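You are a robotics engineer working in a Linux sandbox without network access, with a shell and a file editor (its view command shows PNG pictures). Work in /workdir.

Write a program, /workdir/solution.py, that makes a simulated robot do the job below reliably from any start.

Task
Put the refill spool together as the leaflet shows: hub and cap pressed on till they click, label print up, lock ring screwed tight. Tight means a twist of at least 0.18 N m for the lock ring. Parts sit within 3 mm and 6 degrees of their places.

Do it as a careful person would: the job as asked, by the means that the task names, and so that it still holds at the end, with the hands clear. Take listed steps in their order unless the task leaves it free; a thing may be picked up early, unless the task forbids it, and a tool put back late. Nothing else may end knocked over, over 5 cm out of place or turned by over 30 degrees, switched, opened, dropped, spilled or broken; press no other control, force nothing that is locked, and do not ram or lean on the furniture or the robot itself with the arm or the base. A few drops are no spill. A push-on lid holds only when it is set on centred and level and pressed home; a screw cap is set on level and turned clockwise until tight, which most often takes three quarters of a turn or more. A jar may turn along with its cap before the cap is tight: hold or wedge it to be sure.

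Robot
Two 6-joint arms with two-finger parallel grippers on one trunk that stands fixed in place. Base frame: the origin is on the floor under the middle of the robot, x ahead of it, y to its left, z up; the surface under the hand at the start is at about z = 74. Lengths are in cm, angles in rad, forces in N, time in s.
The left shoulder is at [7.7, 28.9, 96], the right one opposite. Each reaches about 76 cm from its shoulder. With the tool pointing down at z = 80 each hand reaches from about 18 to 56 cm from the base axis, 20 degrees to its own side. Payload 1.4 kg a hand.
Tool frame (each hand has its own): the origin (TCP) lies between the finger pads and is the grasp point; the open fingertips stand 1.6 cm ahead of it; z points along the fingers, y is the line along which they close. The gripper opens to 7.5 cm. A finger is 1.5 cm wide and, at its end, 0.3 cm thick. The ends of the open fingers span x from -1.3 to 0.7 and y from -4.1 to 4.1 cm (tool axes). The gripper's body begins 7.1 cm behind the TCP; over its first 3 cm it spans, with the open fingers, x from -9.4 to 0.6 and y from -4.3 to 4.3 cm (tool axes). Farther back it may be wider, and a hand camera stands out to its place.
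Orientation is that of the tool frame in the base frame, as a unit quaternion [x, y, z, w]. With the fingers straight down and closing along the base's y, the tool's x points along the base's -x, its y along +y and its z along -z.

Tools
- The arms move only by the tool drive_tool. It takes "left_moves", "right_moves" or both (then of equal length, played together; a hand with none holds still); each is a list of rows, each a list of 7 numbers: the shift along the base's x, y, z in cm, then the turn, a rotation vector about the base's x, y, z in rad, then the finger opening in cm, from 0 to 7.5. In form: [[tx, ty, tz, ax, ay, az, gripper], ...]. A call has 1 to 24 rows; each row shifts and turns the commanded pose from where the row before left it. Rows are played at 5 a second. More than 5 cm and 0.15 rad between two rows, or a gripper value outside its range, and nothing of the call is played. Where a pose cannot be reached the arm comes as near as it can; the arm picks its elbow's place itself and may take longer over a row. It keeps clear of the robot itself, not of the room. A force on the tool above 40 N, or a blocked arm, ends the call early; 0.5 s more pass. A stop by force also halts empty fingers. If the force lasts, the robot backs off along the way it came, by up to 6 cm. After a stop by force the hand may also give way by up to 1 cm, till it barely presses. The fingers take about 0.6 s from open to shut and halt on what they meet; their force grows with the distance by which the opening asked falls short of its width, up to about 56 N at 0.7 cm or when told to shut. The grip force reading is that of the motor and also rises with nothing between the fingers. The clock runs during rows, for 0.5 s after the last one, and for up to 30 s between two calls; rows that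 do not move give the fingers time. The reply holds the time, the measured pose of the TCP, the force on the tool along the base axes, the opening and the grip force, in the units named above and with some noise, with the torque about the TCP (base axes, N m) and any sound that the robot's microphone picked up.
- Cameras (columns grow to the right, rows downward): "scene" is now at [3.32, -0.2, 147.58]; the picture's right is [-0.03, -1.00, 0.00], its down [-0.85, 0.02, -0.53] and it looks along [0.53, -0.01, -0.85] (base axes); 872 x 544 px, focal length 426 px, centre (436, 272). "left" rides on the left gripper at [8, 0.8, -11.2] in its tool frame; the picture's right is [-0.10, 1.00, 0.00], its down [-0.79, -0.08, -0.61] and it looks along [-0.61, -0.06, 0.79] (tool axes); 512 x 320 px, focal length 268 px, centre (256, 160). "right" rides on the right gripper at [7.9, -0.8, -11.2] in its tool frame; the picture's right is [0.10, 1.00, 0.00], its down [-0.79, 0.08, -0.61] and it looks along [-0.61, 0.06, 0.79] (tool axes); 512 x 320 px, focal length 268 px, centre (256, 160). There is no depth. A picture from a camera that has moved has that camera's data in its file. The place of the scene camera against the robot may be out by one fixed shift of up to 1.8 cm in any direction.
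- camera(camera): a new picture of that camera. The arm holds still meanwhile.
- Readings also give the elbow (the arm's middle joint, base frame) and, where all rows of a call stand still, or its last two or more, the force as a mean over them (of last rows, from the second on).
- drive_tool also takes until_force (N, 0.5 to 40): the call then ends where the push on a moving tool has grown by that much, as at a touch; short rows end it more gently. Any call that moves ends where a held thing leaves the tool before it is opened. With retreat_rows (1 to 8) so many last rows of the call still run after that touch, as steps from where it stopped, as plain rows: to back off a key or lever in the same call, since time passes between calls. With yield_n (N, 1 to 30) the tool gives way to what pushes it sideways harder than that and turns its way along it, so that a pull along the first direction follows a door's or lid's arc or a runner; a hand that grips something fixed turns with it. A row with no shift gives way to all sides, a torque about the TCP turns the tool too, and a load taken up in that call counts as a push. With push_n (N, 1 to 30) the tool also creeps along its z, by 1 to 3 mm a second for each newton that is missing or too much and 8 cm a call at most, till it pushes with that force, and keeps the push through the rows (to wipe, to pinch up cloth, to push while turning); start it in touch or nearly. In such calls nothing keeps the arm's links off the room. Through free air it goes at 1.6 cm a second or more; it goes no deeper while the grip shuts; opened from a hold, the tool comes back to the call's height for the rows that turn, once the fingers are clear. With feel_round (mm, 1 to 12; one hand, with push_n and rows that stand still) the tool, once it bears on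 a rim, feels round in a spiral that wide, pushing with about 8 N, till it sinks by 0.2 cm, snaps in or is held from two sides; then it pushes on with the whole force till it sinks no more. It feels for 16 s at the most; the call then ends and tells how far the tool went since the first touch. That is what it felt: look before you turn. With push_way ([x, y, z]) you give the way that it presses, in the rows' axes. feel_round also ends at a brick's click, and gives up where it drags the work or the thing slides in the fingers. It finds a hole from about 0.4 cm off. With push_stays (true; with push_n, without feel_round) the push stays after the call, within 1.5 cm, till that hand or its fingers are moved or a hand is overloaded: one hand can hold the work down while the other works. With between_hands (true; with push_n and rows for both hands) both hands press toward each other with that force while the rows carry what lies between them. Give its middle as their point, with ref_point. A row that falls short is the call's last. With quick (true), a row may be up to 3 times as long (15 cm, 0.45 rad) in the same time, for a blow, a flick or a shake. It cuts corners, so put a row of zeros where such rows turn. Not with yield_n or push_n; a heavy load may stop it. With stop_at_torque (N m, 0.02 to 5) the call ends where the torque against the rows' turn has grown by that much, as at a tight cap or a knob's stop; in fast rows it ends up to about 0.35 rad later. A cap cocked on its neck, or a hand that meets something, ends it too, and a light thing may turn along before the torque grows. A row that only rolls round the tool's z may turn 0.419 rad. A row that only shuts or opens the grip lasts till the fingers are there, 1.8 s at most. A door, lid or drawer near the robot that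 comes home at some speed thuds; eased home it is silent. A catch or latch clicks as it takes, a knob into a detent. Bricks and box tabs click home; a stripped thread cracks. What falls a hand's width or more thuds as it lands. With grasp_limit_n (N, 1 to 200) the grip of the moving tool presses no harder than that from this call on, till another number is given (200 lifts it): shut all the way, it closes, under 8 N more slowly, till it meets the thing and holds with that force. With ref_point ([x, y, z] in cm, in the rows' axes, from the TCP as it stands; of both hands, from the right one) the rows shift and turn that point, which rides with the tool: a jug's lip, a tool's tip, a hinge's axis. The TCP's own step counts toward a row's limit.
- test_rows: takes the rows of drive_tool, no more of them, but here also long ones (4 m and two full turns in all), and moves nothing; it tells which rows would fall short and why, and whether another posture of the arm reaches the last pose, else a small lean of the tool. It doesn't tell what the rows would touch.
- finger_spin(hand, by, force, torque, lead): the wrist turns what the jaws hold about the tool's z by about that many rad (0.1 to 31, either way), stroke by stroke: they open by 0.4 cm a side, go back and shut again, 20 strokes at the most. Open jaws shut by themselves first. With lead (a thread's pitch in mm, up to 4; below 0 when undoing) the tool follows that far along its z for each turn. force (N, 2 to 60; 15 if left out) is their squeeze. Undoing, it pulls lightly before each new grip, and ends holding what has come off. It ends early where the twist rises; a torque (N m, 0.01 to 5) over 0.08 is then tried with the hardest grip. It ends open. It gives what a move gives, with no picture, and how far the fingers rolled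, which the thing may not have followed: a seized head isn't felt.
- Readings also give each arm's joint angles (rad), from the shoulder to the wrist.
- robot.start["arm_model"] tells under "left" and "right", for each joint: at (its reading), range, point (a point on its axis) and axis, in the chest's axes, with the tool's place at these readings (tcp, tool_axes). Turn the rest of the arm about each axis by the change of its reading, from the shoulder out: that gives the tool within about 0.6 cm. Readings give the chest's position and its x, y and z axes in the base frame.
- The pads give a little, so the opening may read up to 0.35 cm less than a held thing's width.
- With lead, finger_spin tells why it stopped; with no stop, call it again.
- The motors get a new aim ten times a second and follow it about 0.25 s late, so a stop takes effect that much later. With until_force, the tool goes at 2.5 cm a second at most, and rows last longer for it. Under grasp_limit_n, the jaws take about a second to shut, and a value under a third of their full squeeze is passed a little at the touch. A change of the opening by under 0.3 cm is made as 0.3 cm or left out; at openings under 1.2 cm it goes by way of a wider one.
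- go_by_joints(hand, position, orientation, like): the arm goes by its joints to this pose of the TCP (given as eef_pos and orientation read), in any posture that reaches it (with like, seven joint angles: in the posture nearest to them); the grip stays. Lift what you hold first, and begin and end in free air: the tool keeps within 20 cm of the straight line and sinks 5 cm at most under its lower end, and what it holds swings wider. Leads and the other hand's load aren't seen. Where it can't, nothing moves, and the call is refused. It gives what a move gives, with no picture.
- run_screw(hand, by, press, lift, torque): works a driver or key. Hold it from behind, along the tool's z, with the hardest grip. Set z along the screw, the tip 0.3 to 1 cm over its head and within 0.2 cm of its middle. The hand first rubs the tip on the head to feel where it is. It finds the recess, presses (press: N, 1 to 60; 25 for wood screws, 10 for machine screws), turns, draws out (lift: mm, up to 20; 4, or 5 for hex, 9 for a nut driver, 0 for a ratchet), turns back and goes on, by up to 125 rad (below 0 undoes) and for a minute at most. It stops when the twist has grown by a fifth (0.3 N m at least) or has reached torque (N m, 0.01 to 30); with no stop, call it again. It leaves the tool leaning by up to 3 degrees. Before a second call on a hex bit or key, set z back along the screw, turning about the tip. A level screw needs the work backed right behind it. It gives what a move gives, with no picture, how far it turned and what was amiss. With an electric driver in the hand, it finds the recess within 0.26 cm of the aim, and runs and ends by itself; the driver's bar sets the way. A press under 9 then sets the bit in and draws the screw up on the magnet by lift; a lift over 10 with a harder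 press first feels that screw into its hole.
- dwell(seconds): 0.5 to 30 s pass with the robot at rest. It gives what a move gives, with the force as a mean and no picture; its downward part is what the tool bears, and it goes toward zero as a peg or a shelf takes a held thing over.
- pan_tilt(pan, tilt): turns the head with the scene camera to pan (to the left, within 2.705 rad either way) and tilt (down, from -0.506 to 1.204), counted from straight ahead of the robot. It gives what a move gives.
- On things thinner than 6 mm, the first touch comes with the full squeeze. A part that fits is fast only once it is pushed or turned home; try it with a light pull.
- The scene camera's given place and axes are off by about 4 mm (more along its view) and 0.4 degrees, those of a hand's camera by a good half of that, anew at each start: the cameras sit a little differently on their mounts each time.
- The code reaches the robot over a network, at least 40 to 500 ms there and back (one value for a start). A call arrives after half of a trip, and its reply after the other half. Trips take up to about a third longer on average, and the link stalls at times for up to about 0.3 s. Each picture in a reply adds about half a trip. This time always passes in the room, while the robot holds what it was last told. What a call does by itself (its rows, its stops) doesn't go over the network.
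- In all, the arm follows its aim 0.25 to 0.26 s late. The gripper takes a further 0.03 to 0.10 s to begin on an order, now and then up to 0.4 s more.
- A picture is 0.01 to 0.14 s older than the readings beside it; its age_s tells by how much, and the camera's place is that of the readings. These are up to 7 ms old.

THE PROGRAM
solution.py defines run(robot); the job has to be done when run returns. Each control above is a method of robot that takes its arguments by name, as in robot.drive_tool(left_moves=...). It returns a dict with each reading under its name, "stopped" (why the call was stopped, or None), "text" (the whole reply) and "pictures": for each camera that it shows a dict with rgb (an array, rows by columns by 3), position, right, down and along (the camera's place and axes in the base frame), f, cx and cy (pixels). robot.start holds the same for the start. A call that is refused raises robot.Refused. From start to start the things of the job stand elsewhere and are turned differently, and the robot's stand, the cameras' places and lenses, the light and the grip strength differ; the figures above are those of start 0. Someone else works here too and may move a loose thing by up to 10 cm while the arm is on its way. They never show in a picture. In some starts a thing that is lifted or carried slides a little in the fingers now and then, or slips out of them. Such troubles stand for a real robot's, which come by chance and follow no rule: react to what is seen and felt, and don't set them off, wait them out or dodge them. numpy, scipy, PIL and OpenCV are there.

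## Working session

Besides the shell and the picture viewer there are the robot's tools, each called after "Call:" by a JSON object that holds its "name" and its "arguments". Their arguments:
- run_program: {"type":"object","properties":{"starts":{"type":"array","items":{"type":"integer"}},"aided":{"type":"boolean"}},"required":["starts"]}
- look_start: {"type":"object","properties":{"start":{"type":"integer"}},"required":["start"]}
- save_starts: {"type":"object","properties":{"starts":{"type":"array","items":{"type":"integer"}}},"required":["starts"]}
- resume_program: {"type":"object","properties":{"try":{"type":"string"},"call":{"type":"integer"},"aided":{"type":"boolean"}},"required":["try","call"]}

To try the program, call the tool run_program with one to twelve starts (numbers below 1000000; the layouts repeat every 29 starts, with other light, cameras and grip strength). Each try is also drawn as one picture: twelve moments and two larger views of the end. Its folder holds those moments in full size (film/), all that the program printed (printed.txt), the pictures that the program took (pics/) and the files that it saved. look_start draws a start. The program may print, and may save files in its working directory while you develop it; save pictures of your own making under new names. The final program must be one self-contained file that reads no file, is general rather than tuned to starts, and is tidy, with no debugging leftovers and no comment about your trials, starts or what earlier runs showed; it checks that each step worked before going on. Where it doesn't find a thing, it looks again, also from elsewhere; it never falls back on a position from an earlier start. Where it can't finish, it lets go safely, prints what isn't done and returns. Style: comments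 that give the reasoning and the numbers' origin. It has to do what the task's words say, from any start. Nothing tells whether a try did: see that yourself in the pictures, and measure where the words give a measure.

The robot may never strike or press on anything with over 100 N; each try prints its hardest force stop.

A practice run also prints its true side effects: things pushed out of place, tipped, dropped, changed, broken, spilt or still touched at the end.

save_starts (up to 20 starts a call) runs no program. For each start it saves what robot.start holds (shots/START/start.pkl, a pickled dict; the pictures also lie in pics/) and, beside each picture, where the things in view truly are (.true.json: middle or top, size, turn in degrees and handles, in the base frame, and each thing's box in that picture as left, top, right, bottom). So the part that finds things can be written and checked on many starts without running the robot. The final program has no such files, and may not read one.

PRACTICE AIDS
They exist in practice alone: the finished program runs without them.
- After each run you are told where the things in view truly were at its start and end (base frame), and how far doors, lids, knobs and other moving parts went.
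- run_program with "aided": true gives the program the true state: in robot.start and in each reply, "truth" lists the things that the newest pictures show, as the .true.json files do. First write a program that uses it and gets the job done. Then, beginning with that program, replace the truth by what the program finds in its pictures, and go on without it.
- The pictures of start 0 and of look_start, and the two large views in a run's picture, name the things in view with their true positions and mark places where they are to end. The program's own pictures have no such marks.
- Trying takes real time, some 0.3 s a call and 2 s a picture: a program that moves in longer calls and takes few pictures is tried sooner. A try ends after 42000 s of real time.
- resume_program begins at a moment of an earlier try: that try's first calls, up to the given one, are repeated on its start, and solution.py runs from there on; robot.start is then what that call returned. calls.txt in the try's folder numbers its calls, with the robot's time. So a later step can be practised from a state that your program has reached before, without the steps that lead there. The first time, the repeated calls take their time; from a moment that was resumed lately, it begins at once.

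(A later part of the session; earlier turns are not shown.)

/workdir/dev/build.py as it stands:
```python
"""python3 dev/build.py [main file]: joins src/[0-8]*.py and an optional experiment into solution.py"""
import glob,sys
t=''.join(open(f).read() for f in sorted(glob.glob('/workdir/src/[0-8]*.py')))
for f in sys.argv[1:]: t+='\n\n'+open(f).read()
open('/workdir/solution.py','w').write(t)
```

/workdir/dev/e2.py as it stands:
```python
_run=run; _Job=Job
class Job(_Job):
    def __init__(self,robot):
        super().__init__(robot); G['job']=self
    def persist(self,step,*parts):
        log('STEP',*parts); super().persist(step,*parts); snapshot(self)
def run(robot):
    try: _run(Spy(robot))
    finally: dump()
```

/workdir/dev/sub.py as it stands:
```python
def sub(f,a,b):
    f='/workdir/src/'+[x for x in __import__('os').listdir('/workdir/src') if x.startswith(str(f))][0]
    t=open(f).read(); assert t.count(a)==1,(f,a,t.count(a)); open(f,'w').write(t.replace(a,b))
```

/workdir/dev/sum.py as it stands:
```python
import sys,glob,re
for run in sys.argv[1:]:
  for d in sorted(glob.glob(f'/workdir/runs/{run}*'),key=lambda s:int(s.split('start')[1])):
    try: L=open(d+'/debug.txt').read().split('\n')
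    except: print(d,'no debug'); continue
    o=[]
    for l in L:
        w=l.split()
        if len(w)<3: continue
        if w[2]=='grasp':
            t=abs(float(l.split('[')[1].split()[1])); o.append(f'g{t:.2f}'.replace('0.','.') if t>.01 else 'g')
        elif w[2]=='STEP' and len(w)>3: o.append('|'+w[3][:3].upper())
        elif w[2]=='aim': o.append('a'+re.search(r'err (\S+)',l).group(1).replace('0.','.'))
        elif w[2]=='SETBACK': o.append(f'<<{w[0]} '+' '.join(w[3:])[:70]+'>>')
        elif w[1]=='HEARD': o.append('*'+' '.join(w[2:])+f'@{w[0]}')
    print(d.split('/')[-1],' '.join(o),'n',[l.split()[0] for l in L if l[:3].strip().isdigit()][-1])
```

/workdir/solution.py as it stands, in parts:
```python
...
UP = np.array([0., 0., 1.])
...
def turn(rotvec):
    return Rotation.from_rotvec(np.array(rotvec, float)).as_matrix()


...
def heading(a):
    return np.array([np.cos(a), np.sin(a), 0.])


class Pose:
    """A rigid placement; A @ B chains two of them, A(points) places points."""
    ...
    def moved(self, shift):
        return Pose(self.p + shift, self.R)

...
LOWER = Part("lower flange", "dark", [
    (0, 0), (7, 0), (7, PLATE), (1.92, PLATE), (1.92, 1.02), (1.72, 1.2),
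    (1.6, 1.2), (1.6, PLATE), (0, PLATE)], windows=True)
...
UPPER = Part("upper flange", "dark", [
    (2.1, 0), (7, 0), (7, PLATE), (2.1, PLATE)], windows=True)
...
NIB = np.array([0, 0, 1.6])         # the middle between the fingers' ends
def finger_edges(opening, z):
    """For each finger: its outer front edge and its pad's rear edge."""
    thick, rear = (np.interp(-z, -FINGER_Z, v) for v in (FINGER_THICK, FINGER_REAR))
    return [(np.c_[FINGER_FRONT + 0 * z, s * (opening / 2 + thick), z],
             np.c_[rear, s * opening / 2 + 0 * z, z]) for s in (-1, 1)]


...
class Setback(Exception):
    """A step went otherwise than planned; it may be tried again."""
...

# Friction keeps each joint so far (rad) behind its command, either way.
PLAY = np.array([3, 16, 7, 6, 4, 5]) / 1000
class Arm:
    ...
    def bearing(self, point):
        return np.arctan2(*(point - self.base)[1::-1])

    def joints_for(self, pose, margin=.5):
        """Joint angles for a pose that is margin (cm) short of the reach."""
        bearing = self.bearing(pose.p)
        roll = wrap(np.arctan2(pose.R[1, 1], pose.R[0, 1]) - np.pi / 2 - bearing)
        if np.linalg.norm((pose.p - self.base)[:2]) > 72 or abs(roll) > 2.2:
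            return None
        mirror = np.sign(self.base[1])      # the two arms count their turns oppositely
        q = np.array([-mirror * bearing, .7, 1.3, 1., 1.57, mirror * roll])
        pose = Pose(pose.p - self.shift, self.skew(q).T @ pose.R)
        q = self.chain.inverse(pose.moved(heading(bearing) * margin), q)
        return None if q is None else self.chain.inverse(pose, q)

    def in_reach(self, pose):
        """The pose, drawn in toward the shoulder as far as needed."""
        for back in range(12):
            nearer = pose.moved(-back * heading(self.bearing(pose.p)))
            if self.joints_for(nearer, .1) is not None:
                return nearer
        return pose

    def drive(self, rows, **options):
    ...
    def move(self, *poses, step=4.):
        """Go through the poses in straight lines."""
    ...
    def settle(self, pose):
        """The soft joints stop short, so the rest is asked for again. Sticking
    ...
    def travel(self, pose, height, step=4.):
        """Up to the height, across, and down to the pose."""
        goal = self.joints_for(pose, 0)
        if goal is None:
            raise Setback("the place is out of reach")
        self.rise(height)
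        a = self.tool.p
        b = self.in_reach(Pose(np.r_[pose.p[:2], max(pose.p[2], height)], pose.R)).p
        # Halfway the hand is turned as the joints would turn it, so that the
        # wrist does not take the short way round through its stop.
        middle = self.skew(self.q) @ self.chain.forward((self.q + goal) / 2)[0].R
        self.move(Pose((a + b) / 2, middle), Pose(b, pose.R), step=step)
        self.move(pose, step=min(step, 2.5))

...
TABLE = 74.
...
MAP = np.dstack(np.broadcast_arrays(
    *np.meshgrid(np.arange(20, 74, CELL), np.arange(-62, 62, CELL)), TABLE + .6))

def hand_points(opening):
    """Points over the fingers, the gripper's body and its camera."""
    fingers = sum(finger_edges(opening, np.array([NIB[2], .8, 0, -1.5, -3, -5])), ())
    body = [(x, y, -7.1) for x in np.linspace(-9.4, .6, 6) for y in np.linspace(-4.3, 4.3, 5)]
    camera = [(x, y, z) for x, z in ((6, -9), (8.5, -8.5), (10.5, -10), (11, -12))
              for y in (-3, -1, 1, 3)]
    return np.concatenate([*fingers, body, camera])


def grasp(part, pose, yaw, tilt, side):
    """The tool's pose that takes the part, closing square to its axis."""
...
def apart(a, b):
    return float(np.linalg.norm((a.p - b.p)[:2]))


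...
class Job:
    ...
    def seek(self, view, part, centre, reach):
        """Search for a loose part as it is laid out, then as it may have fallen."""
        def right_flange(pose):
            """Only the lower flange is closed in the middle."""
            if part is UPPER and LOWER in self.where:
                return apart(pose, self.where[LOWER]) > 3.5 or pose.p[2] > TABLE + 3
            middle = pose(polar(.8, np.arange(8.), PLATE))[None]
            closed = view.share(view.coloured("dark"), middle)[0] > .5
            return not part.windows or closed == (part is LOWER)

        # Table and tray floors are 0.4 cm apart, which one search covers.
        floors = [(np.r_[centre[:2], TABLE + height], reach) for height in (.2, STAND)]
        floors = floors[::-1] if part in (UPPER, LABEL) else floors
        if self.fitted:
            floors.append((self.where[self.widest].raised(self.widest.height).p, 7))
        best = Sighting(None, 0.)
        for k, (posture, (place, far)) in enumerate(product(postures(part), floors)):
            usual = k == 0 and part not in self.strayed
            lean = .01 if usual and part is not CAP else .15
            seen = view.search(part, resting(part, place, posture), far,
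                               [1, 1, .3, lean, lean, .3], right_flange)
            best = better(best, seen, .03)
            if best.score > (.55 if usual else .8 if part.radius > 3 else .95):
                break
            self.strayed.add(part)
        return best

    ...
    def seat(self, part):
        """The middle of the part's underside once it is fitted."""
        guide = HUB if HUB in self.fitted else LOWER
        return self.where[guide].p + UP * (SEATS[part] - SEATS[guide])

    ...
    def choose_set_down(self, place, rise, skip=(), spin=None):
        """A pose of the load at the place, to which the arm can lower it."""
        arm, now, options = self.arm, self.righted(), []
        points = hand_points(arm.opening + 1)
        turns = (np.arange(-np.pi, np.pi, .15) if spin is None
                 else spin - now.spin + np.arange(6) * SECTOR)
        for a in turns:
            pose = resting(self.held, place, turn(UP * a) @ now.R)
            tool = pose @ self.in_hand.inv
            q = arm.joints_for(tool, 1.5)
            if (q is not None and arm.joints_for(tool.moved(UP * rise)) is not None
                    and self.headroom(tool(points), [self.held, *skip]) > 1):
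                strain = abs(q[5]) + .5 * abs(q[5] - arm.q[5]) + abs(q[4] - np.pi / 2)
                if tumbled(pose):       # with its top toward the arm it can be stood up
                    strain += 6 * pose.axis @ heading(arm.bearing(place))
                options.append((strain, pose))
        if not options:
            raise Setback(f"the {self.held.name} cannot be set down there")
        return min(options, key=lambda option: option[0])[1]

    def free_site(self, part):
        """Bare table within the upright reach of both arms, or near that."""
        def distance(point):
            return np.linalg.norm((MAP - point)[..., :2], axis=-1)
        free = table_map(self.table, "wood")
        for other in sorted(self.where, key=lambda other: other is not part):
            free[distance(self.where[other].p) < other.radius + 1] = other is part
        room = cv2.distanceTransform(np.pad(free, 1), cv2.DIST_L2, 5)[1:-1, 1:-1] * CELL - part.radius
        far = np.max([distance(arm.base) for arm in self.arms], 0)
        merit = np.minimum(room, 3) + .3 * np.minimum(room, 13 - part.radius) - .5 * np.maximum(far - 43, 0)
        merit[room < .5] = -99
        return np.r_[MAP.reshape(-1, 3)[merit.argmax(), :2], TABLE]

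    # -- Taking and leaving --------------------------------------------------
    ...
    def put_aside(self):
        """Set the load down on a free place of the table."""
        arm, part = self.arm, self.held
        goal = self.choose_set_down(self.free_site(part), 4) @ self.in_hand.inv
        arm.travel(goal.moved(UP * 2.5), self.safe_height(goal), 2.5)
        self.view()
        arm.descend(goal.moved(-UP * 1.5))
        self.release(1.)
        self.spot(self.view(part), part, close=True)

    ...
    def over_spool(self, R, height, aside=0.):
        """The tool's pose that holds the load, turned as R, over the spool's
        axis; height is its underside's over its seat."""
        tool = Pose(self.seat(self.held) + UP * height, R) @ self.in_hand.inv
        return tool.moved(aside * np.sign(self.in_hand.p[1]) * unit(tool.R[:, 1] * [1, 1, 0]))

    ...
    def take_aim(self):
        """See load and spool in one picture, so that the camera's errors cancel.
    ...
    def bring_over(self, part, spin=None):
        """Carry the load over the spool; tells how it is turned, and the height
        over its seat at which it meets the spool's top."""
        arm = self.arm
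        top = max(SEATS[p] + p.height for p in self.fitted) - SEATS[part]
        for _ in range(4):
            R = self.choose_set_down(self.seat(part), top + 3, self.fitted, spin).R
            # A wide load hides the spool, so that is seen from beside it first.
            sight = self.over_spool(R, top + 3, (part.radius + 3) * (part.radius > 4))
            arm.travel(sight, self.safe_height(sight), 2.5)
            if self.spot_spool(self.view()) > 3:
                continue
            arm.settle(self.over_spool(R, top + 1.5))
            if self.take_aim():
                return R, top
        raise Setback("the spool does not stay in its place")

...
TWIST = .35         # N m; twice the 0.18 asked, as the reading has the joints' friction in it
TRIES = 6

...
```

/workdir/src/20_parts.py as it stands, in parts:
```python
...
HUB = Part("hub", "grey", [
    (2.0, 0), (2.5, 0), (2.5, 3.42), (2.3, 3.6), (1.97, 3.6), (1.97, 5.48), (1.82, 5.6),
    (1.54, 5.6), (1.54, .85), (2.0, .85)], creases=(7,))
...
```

```bash
cd /workdir && cp -r src /tmp/src_bak4 && cat > /tmp/ed.py <<'EOF'
exec(open('dev/sub.py').read())
hp='''def hand_points(opening):
    """Points over the fingers, the gripper's body and its camera."""
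    fingers = sum(finger_edges(opening, np.array([NIB[2], .8, 0, -1.5, -3, -5])), ())
    body = [(x, y, -7.1) for x in np.linspace(-9.4, .6, 6) for y in np.linspace(-4.3, 4.3, 5)]
    camera = [(x, y, z) for x, z in ((6, -9), (8.5, -8.5), (10.5, -10), (11, -12))
              for y in (-3, -1, 1, 3)]
    return np.concatenate([*fingers, body, camera])


'''
sub(50,hp,'')
sub(40,'''# Friction keeps each joint''',hp+'''OPEN_HAND = hand_points(7.5)


def sunk(pose):
    """How deep the open hand dips into the room that the robot keeps clear
    round its own trunk, which is 17.5 cm ahead and 88 cm high."""
    x, _, z = pose(OPEN_HAND).T
    return 88 - z[x < 17.5].min(initial=88)


# Friction keeps each joint''')
sub(40,'''> 72 or abs(roll) > 2.2:''','''> 72 or abs(roll) > 2.2 or sunk(pose) > .01:''')
sub(40,'''        """The pose, drawn in toward the shoulder as far as needed."""
        for back in range(12):
            nearer = pose.moved(-back * heading(self.bearing(pose.p)))
            if self.joints_for(nearer, .1) is not None:
                return nearer
        return pose
''','''        """The nearest pose that the arm can take: over the trunk, with fingers
        that lean toward the shoulder stood upright, and then drawn in."""
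        near, away = pose, heading(self.bearing(pose.p))
        for _ in range(18):
            near = near.moved(UP * sunk(near))
            if self.joints_for(near, .1) is not None:
                return near
            if near.axis @ away < -.05:
                near = Pose(near.p, turn(.08 * np.cross(near.axis, away)) @ near.R)
            else:
                near = near.moved(-away)
        return pose
''')
sub(40,'''        b = self.in_reach(Pose(np.r_[pose.p[:2], max(pose.p[2], height)], pose.R)).p
''','''        b = self.in_reach(Pose(np.r_[pose.p[:2], max(pose.p[2], height)], pose.R))
''')
sub(40,'''self.move(Pose((a + b) / 2, middle), Pose(b, pose.R), step=step)''','''self.move(Pose((a + b.p) / 2, middle), b, step=step)''')
sub(50,'''        def right_flange(pose):
            """Only the lower flange is closed in the middle."""
            if part is UPPER and LOWER in self.where:
''','''        def plausible(pose):
            # From afar the flanges' spokes pass for a fallen part.
            if view is self.table and part in self.strayed and any(
                    apart(pose, there) < other.radius for other, there in self.where.items()
                    if other not in self.fitted and other.windows > part.windows):
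                return False
            # Only the lower flange is closed in the middle.
            if part is UPPER and LOWER in self.where:
''')
sub(50,'''lean, .3], right_flange)''','''lean, .3], plausible)''')
sub(50,'''        """A pose of the load at the place, to which the arm can lower it."""''','''        """A pose of the load at the place to which the arm can lower it, or None."""''')
sub(50,'''        if not options:
            raise Setback(f"the {self.held.name} cannot be set down there")
        return min(options, key=lambda option: option[0])[1]

    def free_site(self, part):
        """Bare table within the upright reach of both arms, or near that."""
''','''        return min(options, key=lambda option: option[0], default=(0, None))[1]

    def free_sites(self, part):
        """Places of bare table, the best first: within the upright reach of both
        arms (43 cm), and so far from the trunk that the hand can turn and lean."""
''')
sub(50,'''        merit = np.minimum(room, 3) + .3 * np.minimum(room, 13 - part.radius) - .5 * np.maximum(far - 43, 0)
        merit[room < .5] = -99
        return np.r_[MAP.reshape(-1, 3)[merit.argmax(), :2], TABLE]
''','''        merit = (np.minimum(room, 3) + .3 * np.minimum(room, 13 - part.radius)
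                 - .5 * np.maximum(far - 43, 0) - np.maximum(33 - MAP[..., 0], 0))
        merit[room < .5] = -99
        while merit.max() > -20:
            site = np.r_[MAP.reshape(-1, 3)[merit.argmax(), :2], TABLE]
            yield site
            merit[distance(site) < 4] = -99
''')
sub(50,'''        goal = self.choose_set_down(self.free_site(part), 4) @ self.in_hand.inv
''','''        poses = (self.choose_set_down(site, 4) for site in self.free_sites(part))
        pose = next(filter(None, poses), None)
        if not pose:
            raise Setback(f"there is no free place for the {part.name}")
        goal = pose @ self.in_hand.inv
''')
sub(60,'''            R = self.choose_set_down(self.seat(part), top + 3, self.fitted, spin).R
            # A wide load hides the spool, so that is seen from beside it first.
            sight = self.over_spool(R, top + 3, (part.radius + 3) * (part.radius > 4))
''','''            pose = self.choose_set_down(self.seat(part), top + 3, self.fitted, spin)
            if not pose:
                raise Setback(f"this hold on the {part.name} does not reach the spool")
            # A wide load hides the spool, so that is seen from beside it first.
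            sight = self.over_spool(pose.R, top + 3, (part.radius + 3) * (part.radius > 4))
            sight = arm.in_reach(sight)
''')
sub(60,'''            arm.settle(self.over_spool(R, top + 1.5))
            if self.take_aim():
                return R, top''','''            arm.settle(self.over_spool(pose.R, top + 1.5))
            if self.take_aim():
                return pose.R, top''')
sub(60,'TRIES = 6','TRIES = 8')
EOF
python3 /tmp/ed.py && python3 dev/build.py dev/dbg.py dev/e2.py && python3 -c "import ast;ast.parse(open('solution.py').read())" && grep -n "free_site" -r src
```

```text
src/50_job.py:400:    def free_sites(self, part):
src/50_job.py:496:        poses = (self.choose_set_down(site, 4) for site in self.free_sites(part))
```

```bash
cd /workdir && cat > /tmp/ed.py <<'EOF'
exec(open('dev/sub.py').read())
sub(50,'''            # From afar the flanges' spokes pass for a fallen part.
            if view is self.table and part in self.strayed and any(
                    apart(pose, there) < other.radius for other, there in self.where.items()
                    if other not in self.fitted and other.windows > part.windows):
                return False
''','''            # From afar a flange's spokes can pass for the grey hub.
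            if part is HUB and UPPER in self.where and view is self.table:
                return apart(pose, self.where[UPPER]) > UPPER.radius
''')
EOF
python3 /tmp/ed.py && python3 dev/build.py dev/dbg.py dev/e2.py && nproc
```

```text
2
```

Call:
{"name": "run_program", "arguments": {"starts": [10,11,12,13,14,15,16,17,18,19], "aided": true}}

```text
start 10: the program ran to its end; ended at 1335 s after 894 calls; force stops 0; side effects: none; picture: runs/030_start10/film.png
truly, at the start (base frame, cm): lower flange middle [50.4, 7.5, 74.6], turned 108.0 degrees; filament refill middle [52.1, 44.7, 76.2], turned 34.0 degrees; upper flange middle [55.3, -19.1, 76.4], turned -88.0 degrees; label ring middle [45.4, -31.4, 76.3], turned -88.0 degrees; desiccant cartridge middle [65.6, 33.9, 76.4], turned -60.0 degrees; refill hub middle [44.1, 29.8, 77.2], turned 34.0 degrees; lock ring middle [41.8, -22.0, 75.1], turned 19.0 degrees; hub cap middle [65.6, -38.4, 75.2], turned -17.0 degrees; refill tray middle [51.7, 38.5, 74.6], turned -94.0 degrees; near end flap middle [40.0, 78.5, 74.1], turned to 150.0 degrees (shut 0.0, open 170.0); flange tray middle [51.4, -24.0, 75.1], turned -88.0 degrees
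truly, at the end (base frame, cm): lower flange middle [34.4, -0.7, 74.6], turned 116.0 degrees; filament refill middle [34.5, -0.6, 76.2], turned -45.0 degrees; upper flange middle [34.4, -0.6, 78.4], turned -63.0 degrees; label ring middle [34.5, -0.6, 78.7], turned -51.0 degrees; refill hub middle [34.4, -0.7, 77.2], turned -23.0 degrees; lock ring middle [34.4, -0.7, 79.5], turned 33.0 degrees; hub cap middle [34.4, -0.7, 80.3], turned -178.0 degrees; refill tray middle [51.7, 38.5, 74.6], turned -94.0 degrees; near end flap middle [40.0, 78.5, 74.1], turned to 150.0 degrees (shut 0.0, open 170.0); flange tray middle [51.4, -24.0, 75.1], turned -88.0 degrees
truly, parts that move: near end flap turns from 0 (shut) to 170 (open) degrees: 150 at the start, 150 to 150 on the way, 150 at the end
Trying again: the desiccant cartridge does not slide on.
The spool is put together.

start 11: the program ran to its end; ended at 807 s after 685 calls; force stops 0; side effects: none; picture: runs/030_start11/film.png
truly, at the start (base frame, cm): lower flange middle [51.3, 3.4, 74.6], turned 13.0 degrees; filament refill middle [49.7, 39.9, 76.2], turned 113.0 degrees; upper flange middle [54.8, -22.9, 76.4], turned -81.0 degrees; label ring middle [46.5, -36.3, 76.3], turned -81.0 degrees; desiccant cartridge middle [55.7, 21.9, 76.8], turned -66.0 degrees; refill hub middle [43.4, 26.1, 77.2], turned -93.0 degrees; lock ring middle [33.9, -6.8, 74.7], turned 154.0 degrees; hub cap middle [59.4, -38.5, 75.3], turned -141.0 degrees; flange tray middle [51.5, -28.3, 75.1], turned -81.0 degrees; refill tray middle [50.8, 33.3, 74.6], turned -93.0 degrees
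truly, at the end (base frame, cm): lower flange middle [33.2, 7.7, 74.6], turned 100.0 degrees; filament refill middle [33.1, 7.7, 76.2], turned 43.0 degrees; upper flange middle [33.2, 7.6, 78.4], turned -24.0 degrees; label ring middle [33.2, 7.6, 78.7], turned -35.0 degrees; desiccant cartridge middle [33.1, 7.7, 76.8], turned -25.0 degrees; refill hub middle [33.2, 7.7, 77.2], turned -112.0 degrees; lock ring middle [33.2, 7.7, 79.5], turned -147.0 degrees; hub cap middle [33.2, 7.7, 80.4], turned -22.0 degrees; refill tray middle [50.8, 33.3, 74.6], turned -93.0 degrees; near end flap middle [40.0, 78.5, 74.1], turned to 150.0 degrees (shut 0.0, open 170.0); flange tray middle [51.5, -28.3, 75.1], turned -81.0 degrees
truly, parts that move: near end flap turns from 0 (shut) to 170 (open) degrees: 150 at the start, 150 to 150 on the way, 150 at the end
Trying again: the place is out of reach.
Trying again: the place is out of reach.
Trying again: the place is out of reach.
Trying again: the place is out of reach.
Trying again: the place is out of reach.
Trying again: the place is out of reach.
Trying again: the place is out of reach.
Not done: cap; the place is out of reach.

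start 12: the program ran to its end; ended at 1360 s after 689 calls; force stops 0; side effects: none; picture: runs/030_start12/film.png
truly, at the start (base frame, cm): lower flange middle [47.3, 1.0, 74.6], turned -176.0 degrees; filament refill middle [56.4, 32.6, 76.2], turned -90.0 degrees; upper flange middle [53.7, -24.0, 76.4], turned -78.0 degrees; label ring middle [46.3, -37.9, 76.3], turned -78.0 degrees; desiccant cartridge middle [60.9, 17.3, 76.8], turned -5.0 degrees; refill hub middle [45.1, 23.3, 77.2], turned -57.0 degrees; lock ring middle [42.5, -29.7, 75.1], turned -16.0 degrees; hub cap middle [58.0, -43.7, 74.9], turned 42.0 degrees; flange tray middle [50.8, -29.5, 75.1], turned -78.0 degrees; near end flap middle [40.0, 68.5, 74.1], turned to 150.0 degrees (shut 0.0, open 170.0); refill tray middle [53.4, 28.1, 74.6], turned -90.0 degrees
truly, at the end (base frame, cm): lower flange middle [34.5, -6.8, 74.6], turned -145.0 degrees; filament refill middle [34.4, -6.7, 76.2], turned -124.0 degrees; upper flange middle [34.4, -6.8, 78.4], turned -77.0 degrees; label ring middle [34.5, -6.9, 78.7], turned -36.0 degrees; refill hub middle [34.5, -6.8, 77.2], turned -123.0 degrees; lock ring middle [34.5, -6.8, 79.5], turned 10.0 degrees; hub cap middle [34.5, -6.8, 80.4], turned 111.0 degrees; near end flap middle [40.0, 68.5, 74.1], turned to 150.0 degrees (shut 0.0, open 170.0); flange tray middle [50.8, -29.6, 75.1], turned -78.0 degrees; refill tray middle [53.4, 28.1, 74.6], turned -90.0 degrees
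truly, parts that move: near end flap turns from 0 (shut) to 170 (open) degrees: 150 at the start, 150 to 150 on the way, 150 at the end
Trying again: the cap has not come to sit on its place.
Trying again: the cap lies where no hand can take it.
Trying again: the cap lies where no hand can take it.
Trying again: the cap lies where no hand can take it.
Trying again: the cap lies where no hand can take it.
Trying again: the cap lies where no hand can take it.
Trying again: the cap lies where no hand can take it.
Not done: cap; the cap lies where no hand can take it.

start 13: the program ran to its end; ended at 1251 s after 748 calls; force stops 0; side effects: none; picture: runs/030_start13/film.png
truly, at the start (base frame, cm): lower flange middle [54.9, 14.0, 74.6], turned -96.0 degrees; filament refill middle [57.4, 44.4, 76.2], turned -9.0 degrees; upper flange middle [61.0, -20.7, 76.4], turned -90.0 degrees; label ring middle [50.8, -32.7, 76.3], turned -90.0 degrees; desiccant cartridge middle [57.0, 28.0, 76.8], turned -134.0 degrees; refill hub middle [48.3, 31.8, 77.2], turned -96.0 degrees; lock ring middle [33.9, -12.0, 74.7], turned 139.0 degrees; hub cap middle [67.2, -36.8, 75.3], turned -101.0 degrees; flange tray middle [57.0, -25.5, 75.1], turned -90.0 degrees; refill tray middle [56.0, 38.4, 74.6], turned -96.0 degrees; near end flap middle [45.0, 78.5, 74.1], turned to 150.0 degrees (shut 0.0, open 170.0)
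truly, at the end (base frame, cm): lower flange middle [32.2, 1.8, 74.6], turned -124.0 degrees; filament refill middle [32.1, 1.7, 76.2], turned -145.0 degrees; upper flange middle [32.1, 1.7, 78.4], turned -8.0 degrees; label ring middle [32.2, 1.7, 78.7], turned -38.0 degrees; refill hub middle [32.2, 1.8, 77.2], turned -155.0 degrees; lock ring middle [32.2, 1.8, 79.5], turned 143.0 degrees; hub cap middle [32.2, 1.8, 80.3], turned -36.0 degrees; near end flap middle [45.0, 78.5, 74.1], turned to 150.0 degrees (shut 0.0, open 170.0); refill tray middle [56.0, 38.4, 74.6], turned -96.0 degrees
truly, parts that move: near end flap turns from 0 (shut) to 170 (open) degrees: 150 at the start, 150 to 150 on the way, 150 at the end
Trying again: the right arm was stopped: stopped in row 1 (right hand): the held thing left the tool; the commanded pose is now the measured one.
Trying again: the cap has not come to sit on its place.
Trying again: the cap lies where no hand can take it.
Trying again: the fingers missed the cap.
Trying again: the cap lies where no hand can take it.
The spool is put together.

start 14: the program ran to its end; ended at 2533 s after 1245 calls; force stops 0; side effects: none; picture: runs/030_start14/film.png
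truly, at the start (base frame, cm): lower flange middle [52.2, 12.0, 74.6], turned 164.0 degrees; filament refill middle [53.5, 47.1, 76.2], turned -90.0 degrees; upper flange middle [55.9, -15.3, 76.4], turned -92.0 degrees; label ring middle [45.3, -27.0, 76.3], turned -92.0 degrees; desiccant cartridge middle [54.8, 36.8, 76.8], turned 45.0 degrees; refill hub middle [43.5, 35.2, 77.2], turned -90.0 degrees; lock ring middle [42.7, -18.6, 75.1], turned 36.0 degrees; hub cap middle [59.2, -26.5, 75.3], turned 31.0 degrees; refill tray middle [50.5, 42.7, 74.6], turned -90.0 degrees; flange tray middle [51.7, -20.0, 75.1], turned -92.0 degrees
truly, at the end (base frame, cm): lower flange middle [32.2, 1.5, 74.6], turned 32.0 degrees; filament refill middle [32.2, 1.4, 76.2], turned 76.0 degrees; upper flange middle [32.2, 1.4, 78.4], turned 51.0 degrees; label ring middle [32.3, 1.6, 78.7], turned 108.0 degrees; refill hub middle [32.2, 1.5, 77.2], turned 22.0 degrees; lock ring middle [32.2, 1.5, 79.5], turned -135.0 degrees; hub cap middle [32.2, 1.5, 80.3], turned 94.0 degrees; refill tray middle [50.5, 42.7, 74.6], turned -90.0 degrees; near end flap middle [40.0, 83.5, 74.1], turned to 150.0 degrees (shut 0.0, open 170.0)
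truly, parts that move: near end flap turns from 0 (shut) to 170 (open) degrees: 150 at the start, 150 to 150 on the way, 150 at the end
Trying again: the lock ring does not get tight.
Trying again: the desiccant cartridge does not slide on.
Trying again: the cap has not come to sit on its place.
Trying again: the fingers missed the cap.
Trying again: the fingers missed the cap.
Trying again: the fingers missed the cap.
Trying again: the fingers missed the cap.
Trying again: the fingers missed the cap.
Trying again: the fingers missed the cap.
The spool is put together.

start 15: the program ran to its end; ended at 1377 s after 898 calls; force stops 0; side effects: none; picture: runs/030_start15/film.png
truly, at the start (base frame, cm): lower flange middle [47.1, 1.7, 74.6], turned 178.0 degrees; filament refill middle [57.0, 43.2, 76.2], turned -74.0 degrees; upper flange middle [56.0, -20.7, 76.4], turned -90.0 degrees; label ring middle [45.8, -32.7, 76.3], turned -90.0 degrees; desiccant cartridge middle [51.5, 31.1, 76.8], turned 139.0 degrees; refill hub middle [34.6, 23.7, 76.8], turned -72.0 degrees; lock ring middle [30.1, -16.0, 74.7], turned 46.0 degrees; hub cap middle [66.9, -37.0, 74.9], turned -41.0 degrees; refill tray middle [52.6, 37.4, 74.6], turned -92.0 degrees; flange tray middle [52.0, -25.5, 75.1], turned -90.0 degrees; near end flap middle [40.0, 78.5, 74.1], turned to 150.0 degrees (shut 0.0, open 170.0)
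truly, at the end (base frame, cm): lower flange middle [30.5, -1.6, 74.6], turned 70.0 degrees; filament refill middle [30.5, -1.6, 76.2], turned -178.0 degrees; upper flange middle [30.4, -1.5, 78.4], turned -75.0 degrees; label ring middle [30.6, -1.5, 78.7], turned -79.0 degrees; desiccant cartridge middle [30.5, -1.5, 76.8], turned 90.0 degrees; refill hub middle [30.5, -1.6, 77.2], turned -124.0 degrees; lock ring middle [30.5, -1.6, 79.5], turned 40.0 degrees; hub cap middle [74.5, -42.0, 74.9], turned -37.0 degrees; refill tray middle [52.6, 37.4, 74.6], turned -92.0 degrees; near end flap middle [40.0, 78.5, 74.1], turned to 150.0 degrees (shut 0.0, open 170.0); flange tray middle [52.0, -25.5, 75.1], turned -90.0 degrees
truly, parts that move: near end flap turns from 0 (shut) to 170 (open) degrees: 150 at the start, 150 to 150 on the way, 150 at the end; left side flap turns from 0 (shut) to 170 (open) degrees: 150 at the start, 150 to 150 on the way, 150 at the end
Trying again: the left arm was stopped: stopped in row 1 (left hand): the held thing left the tool; the commanded pose is now the measured one.
Trying again: the left arm was stopped: stopped in row 4 (left hand): the held thing left the tool; the commanded pose is now the measured one.
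Trying again: the cap lies where no hand can take it.
Trying again: the cap lies where no hand can take it.
Trying again: the cap lies where no hand can take it.
Trying again: the cap lies where no hand can take it.
Trying again: the cap lies where no hand can take it.
Trying again: the cap lies where no hand can take it.
Trying again: the cap lies where no hand can take it.
Not done: cap; the cap lies where no hand can take it.

start 16: the program ran to its end; ended at 1913 s after 813 calls; force stops 0; side effects: none; picture: runs/030_start16/film.png
truly, at the start (base frame, cm): lower flange middle [47.9, 15.5, 74.6], turned -60.0 degrees; filament refill middle [55.7, 46.9, 76.2], turned -88.0 degrees; upper flange middle [57.4, -12.4, 76.4], turned -92.0 degrees; label ring middle [46.8, -24.1, 76.3], turned -92.0 degrees; desiccant cartridge middle [51.2, 36.0, 76.8], turned -89.0 degrees; refill hub middle [33.5, 35.9, 76.8], turned 15.0 degrees; lock ring middle [29.3, -3.9, 74.7], turned -44.0 degrees; hub cap middle [59.6, 0.1, 74.9], turned -165.0 degrees; refill tray middle [52.9, 42.3, 74.6], turned -88.0 degrees; flange tray middle [53.2, -17.1, 75.1], turned -92.0 degrees; refill spool leaflet middle [77.8, 13.9, 87.3], turned -90.0 degrees
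truly, at the end (base frame, cm): lower flange middle [34.8, 7.2, 74.6], turned -82.0 degrees; filament refill middle [34.8, 7.2, 76.2], turned -104.0 degrees; upper flange middle [34.7, 7.2, 78.4], turned -81.0 degrees; label ring middle [34.8, 7.2, 78.7], turned -89.0 degrees; lock ring middle [34.8, 7.2, 79.5], turned -10.0 degrees; hub cap middle [34.8, 7.2, 80.4], turned -174.0 degrees; refill tray middle [52.9, 42.3, 74.6], turned -88.0 degrees
Trying again: the left arm was stopped: stopped in row 8 (left hand): the held thing left the tool; the commanded pose is now the measured one.
Trying again: the hub is not in sight.
Trying again: the hub does not stay in its place.
Trying again: the cap has not come to sit on its place.
Trying again: the cap lies where no hand can take it.
Trying again: the cap lies where no hand can take it.
Trying again: the cap lies where no hand can take it.
Trying again: the cap lies where no hand can take it.
Trying again: the cap lies where no hand can take it.
Trying again: the cap lies where no hand can take it.
Not done: cap; the cap lies where no hand can take it.

start 17: the program ran to its end; ended at 2556 s after 1105 calls; force stops 0; side effects: none; picture: runs/030_start17/film.png
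truly, at the start (base frame, cm): lower flange middle [51.5, 8.0, 74.6], turned 8.0 degrees; filament refill middle [59.9, 40.6, 76.2], turned 31.0 degrees; upper flange middle [59.3, -21.9, 76.4], turned -91.0 degrees; label ring middle [48.9, -33.7, 76.3], turned -91.0 degrees; desiccant cartridge middle [56.9, 26.5, 76.8], turned -19.0 degrees; refill hub middle [46.3, 30.1, 77.2], turned 126.0 degrees; lock ring middle [38.0, -7.8, 74.7], turned -64.0 degrees; hub cap middle [64.2, -38.1, 75.3], turned -179.0 degrees; refill tray middle [55.3, 34.1, 74.6], turned -89.0 degrees; flange tray middle [55.2, -26.6, 75.1], turned -91.0 degrees
truly, at the end (base frame, cm): lower flange middle [32.0, 2.3, 74.6], turned 42.0 degrees; filament refill middle [32.1, 2.2, 76.2], turned -146.0 degrees; upper flange middle [32.0, 2.3, 78.4], turned -147.0 degrees; label ring middle [32.1, 2.4, 78.7], turned -79.0 degrees; desiccant cartridge middle [32.0, 2.3, 76.8], turned 118.0 degrees; refill hub middle [32.0, 2.3, 77.2], turned 48.0 degrees; lock ring middle [32.0, 2.3, 79.5], turned -87.0 degrees; hub cap middle [31.9, 2.6, 80.7], turned -126.0 degrees; near end flap middle [45.0, 78.5, 74.1], turned to 150.0 degrees (shut 0.0, open 170.0); refill tray middle [55.3, 34.1, 74.6], turned -89.0 degrees; flange tray middle [55.2, -26.6, 75.1], turned -91.0 degrees
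truly, parts that move: near end flap turns from 0 (shut) to 170 (open) degrees: 150 at the start, 150 to 150 on the way, 150 at the end
Trying again: the desiccant cartridge is not in sight.
Trying again: there is no good hold on the desiccant cartridge.
Trying again: the desiccant cartridge does not slide on.
Trying again: the fingers missed the desiccant cartridge.
Trying again: the fingers missed the desiccant cartridge.
Trying again: the right arm was stopped: stopped in row 1 (right hand): the held thing left the tool; the commanded pose is now the measured one.
Trying again: the cap lies where no hand can take it.
Trying again: the cap lies where no hand can take it.
Trying again: the cap lies where no hand can take it.
Trying again: the cap lies where no hand can take it.
Trying again: the cap lies where no hand can take it.
Trying again: the cap lies where no hand can take it.
Not done: cap; the cap lies where no hand can take it.

start 18: the program ran to its end; ended at 870 s after 663 calls; force stops 0; side effects: none; picture: runs/030_start18/film.png
truly, at the start (base frame, cm): lower flange middle [52.5, 11.8, 74.6], turned -55.0 degrees; filament refill middle [54.4, 50.8, 76.2], turned -87.0 degrees; upper flange middle [55.3, -16.0, 76.4], turned -107.0 degrees; label ring middle [42.1, -24.5, 76.3], turned -107.0 degrees; desiccant cartridge middle [58.2, 41.8, 76.8], turned -166.0 degrees; refill hub middle [25.7, 34.7, 76.8], turned 40.0 degrees; lock ring middle [44.2, -11.3, 75.1], turned -107.0 degrees; hub cap middle [51.3, -30.4, 75.3], turned 35.0 degrees; refill tray middle [51.7, 46.1, 74.6], turned -87.0 degrees; flange tray middle [50.1, -19.4, 75.1], turned -107.0 degrees; refill spool leaflet middle [77.6, 16.7, 87.3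], turned -90.0 degrees
truly, at the end (base frame, cm): lower flange middle [35.5, 1.0, 74.6], turned -160.0 degrees; filament refill middle [35.5, 1.0, 76.2], turned 129.0 degrees; upper flange middle [35.4, 1.0, 78.4], turned -131.0 degrees; label ring middle [35.6, 1.0, 78.7], turned -130.0 degrees; desiccant cartridge middle [58.2, 41.8, 76.8], turned -166.0 degrees; refill hub middle [35.5, 1.0, 77.2], turned -100.0 degrees; lock ring middle [35.5, 1.0, 79.6], turned -37.0 degrees; hub cap middle [51.3, -30.4, 75.3], turned 35.0 degrees; refill tray middle [51.7, 46.1, 74.6], turned -87.0 degrees; flange tray middle [50.1, -19.4, 75.1], turned -107.0 degrees
truly, parts that move: near end flap turns from 0 (shut) to 170 (open) degrees: 150 at the start, 150 to 150 on the way, 150 at the end
Trying again: the fingers missed the lock ring.
Trying again: the fingers missed the lock ring.
Trying again: the fingers missed the lock ring.
Trying again: the fingers missed the lock ring.
Trying again: the fingers missed the lock ring.
Trying again: the fingers missed the lock ring.
Trying again: the fingers missed the lock ring.
Not done: lock ring, desiccant cartridge, cap; the fingers missed the lock ring.

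start 19: the program ran to its end; ended at 722 s after 578 calls; force stops 0; side effects: none; picture: runs/030_start19/film.png
truly, at the start (base frame, cm): lower flange middle [53.0, 2.0, 74.6], turned -49.0 degrees; filament refill middle [55.7, 34.4, 76.2], turned 2.0 degrees; upper flange middle [54.4, -23.8, 76.4], turned -103.0 degrees; label ring middle [41.8, -33.3, 76.3], turned -103.0 degrees; desiccant cartridge middle [57.1, 22.7, 76.8], turned -85.0 degrees; refill hub middle [41.8, 31.7, 77.2], turned 165.0 degrees; lock ring middle [41.0, -23.2, 75.1], turned 88.0 degrees; hub cap middle [57.6, -38.9, 75.3], turned 172.0 degrees; refill tray middle [50.4, 30.7, 74.6], turned -85.0 degrees; flange tray middle [49.4, -27.6, 75.1], turned -103.0 degrees
truly, at the end (base frame, cm): lower flange middle [33.5, -3.9, 74.6], turned -70.0 degrees; filament refill middle [33.4, -3.9, 76.2], turned -80.0 degrees; upper flange middle [33.5, -3.9, 78.4], turned -75.0 degrees; label ring middle [33.5, -3.9, 78.7], turned -58.0 degrees; desiccant cartridge middle [33.4, -4.0, 76.8], turned -22.0 degrees; refill hub middle [33.5, -3.9, 77.2], turned 108.0 degrees; lock ring middle [33.5, -3.9, 79.5], turned 111.0 degrees; hub cap middle [33.5, -3.9, 80.3], turned -119.0 degrees; near end flap middle [40.0, 73.5, 74.1], turned to 150.0 degrees (shut 0.0, open 170.0); refill tray middle [50.4, 30.7, 74.6], turned -85.0 degrees; flange tray middle [49.4, -27.6, 75.1], turned -103.0 degrees
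truly, parts that move: near end flap turns from 0 (shut) to 170 (open) degrees: 150 at the start, 150 to 150 on the way, 150 at the end
The spool is put together.
```

```bash
cd /workdir; python3 dev/sum.py 030 | sed 's/the cap lies where no hand can take it/NOHAND/g; s/the place is out of reach/OOR/g; s/the fingers missed the/missed/g' | cut -c1-700
```

```text
030_start10 |LOW g |HUB g a.12 *snap@102 |REF g a.21 |UPP g a.28 |LAB g a.07 |LOC g a.21 |DES g.56 a.53 a.57 a.33 a.27 a.40 <<680 the desiccant cartridge does not slide on>> g a.08 |CAP g.63 g.14 a.05 *snap@883 n 883
030_start11 |LOW g |HUB g a.27 *snap@101 |REF g a.07 |UPP g a.11 |LAB g a.12 |LOC g a.20 |DES g a.06 |CAP g.42 a.05 <<658 OOR>> <<665 OOR>> <<668 OOR>> <<671 OOR>> <<674 OOR>> <<677 OOR>> <<680 OOR>> <<683 OOR>> n 683
030_start12 |LOW g |HUB g a.09 *snap@108 |REF g a.13 |UPP g a.34 |LAB g a.05 |LOC g a.16 |DES g.70 g.14 a.20 |CAP g.28 a.07 <<624 the cap has not come to sit on its place>> <<631 NOHAND>> <<637 NOHAND>> <<644 NOHAND>> <<656 NOHAND>> <<662 NOHAND>> <<674 NOHAND>> <<683 NOHAND>> n 683
030_start13 |LOW g.28 |HUB g a.06 *snap@95 |REF g a.20 |UPP g a.14 |LAB g a.02 <<238 the right arm was stopped: stopped in row 1 (right hand): the held thi>> |LOC g a.25 |DES g.28 a.10 |CAP g.56 a.19 <<619 the cap has not come to sit on its place>> <<633 NOHAND>> g.21 <<658 missed cap>> <<668 NOHAND>> g.07 a.10 *snap@737 n 737
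030_start14 |LOW g |HUB g a.04 *snap@100 |REF g a.24 |UPP g a.14 |LAB g a.04 |LOC g a.10 <<637 the lock ring does not get tight>> |DES g a1.89 a1.88 a1.88 a1.67 a1.84 <<845 the desiccant cartridge does not slide on>> g.70 g a.15 |CAP g.28 a.07 <<1006 the cap has not come to sit on its place>> g.21 <<1031 missed cap>> g.14 <<1057 missed cap>> g.14 <<1089 missed cap>> g.14 <<1122 missed cap>> g <<1146 missed cap>> g.21 <<1172 missed cap>> g.14 a.05 *snap@1235 n 1235
030_start15 |LOW g <<55 the left arm was stopped: stopped in row 1 (left hand): the held thing>> g |HUB g a.15 *snap@139 |REF g <<171 the left arm was stopped: stopped in row 4 (left hand): the held thing>> g a.14 |UPP g a.06 |LAB g a.17 |LOC g a.21 |DES g a1.90 a.29 |CAP <<693 NOHAND>> <<700 NOHAND>> <<742 NOHAND>> <<790 NOHAND>> <<797 NOHAND>> <<840 NOHAND>> <<889 NOHAND>> <<896 NOHAND>> n 896
030_start16 |LOW g |HUB g <<87 the left arm was stopped: stopped in row 8 (left hand): the held thing>> <<108 the hub is not in sight>> <<141 the hub does not stay in its place>> g a.12 *snap@202 |REF g a.10 |UPP g a.22 |LAB g a.04 |LOC g a.13 |DES g a.20 |CAP g.63 a.24 <<743 the cap has not come to sit on its place>> <<753 NOHAND>> <<763 NOHAND>> <<772 NOHAND>> <<781 NOHAND>> <<790 NOHAND>> <<799 NOHAND>> <<808 NOHAND>> n 808
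030_start17 |LOW g |HUB g a.16 *snap@102 |REF g a.20 |UPP g a.31 |LAB g a.12 |LOC g a.20 |DES <<494 the desiccant cartridge is not in sight>> g.56 g.28 g.56 g.63 <<653 there is no good hold on the desiccant cartridge>> g.07 a1.31 a1.11 a1.29 a1.22 a1.27 <<799 the desiccant cartridge does not slide on>> g.56 <<848 missed desiccant cartridge>> g.56 <<890 missed desiccant cartridge>> g.70 g a.25 |CAP g.42 <<1010 the right arm was stopped: stopped in row 1 (right hand): the held thi>> <<1020 NOHAND>> <<1036 NOHAND>> <<1045 NOHAND>> <<1062 NOHAND>> <<1069 NOHAND>> <<1095 NOHAND>> <<1103 NOHAND>> n 1103
030_start18 |LOW g |HUB g a.10 *snap@105 |REF g a.38 |UPP g a.10 |LAB g a.05 |LOC g a.15 <<499 missed lock ring>> <<520 missed lock ring>> <<545 missed lock ring>> <<565 missed lock ring>> <<589 missed lock ring>> <<611 missed lock ring>> <<634 missed lock ring>> <<656 missed lock ring>> n 656
030_start19 |LOW g.28 |HUB g a.16 *snap@105 |REF g a.32 |UPP g a.10 |LAB g a.10 |LOC g a.18 |DES g a.20 |CAP g.28 a.06 *snap@568 n 568
```

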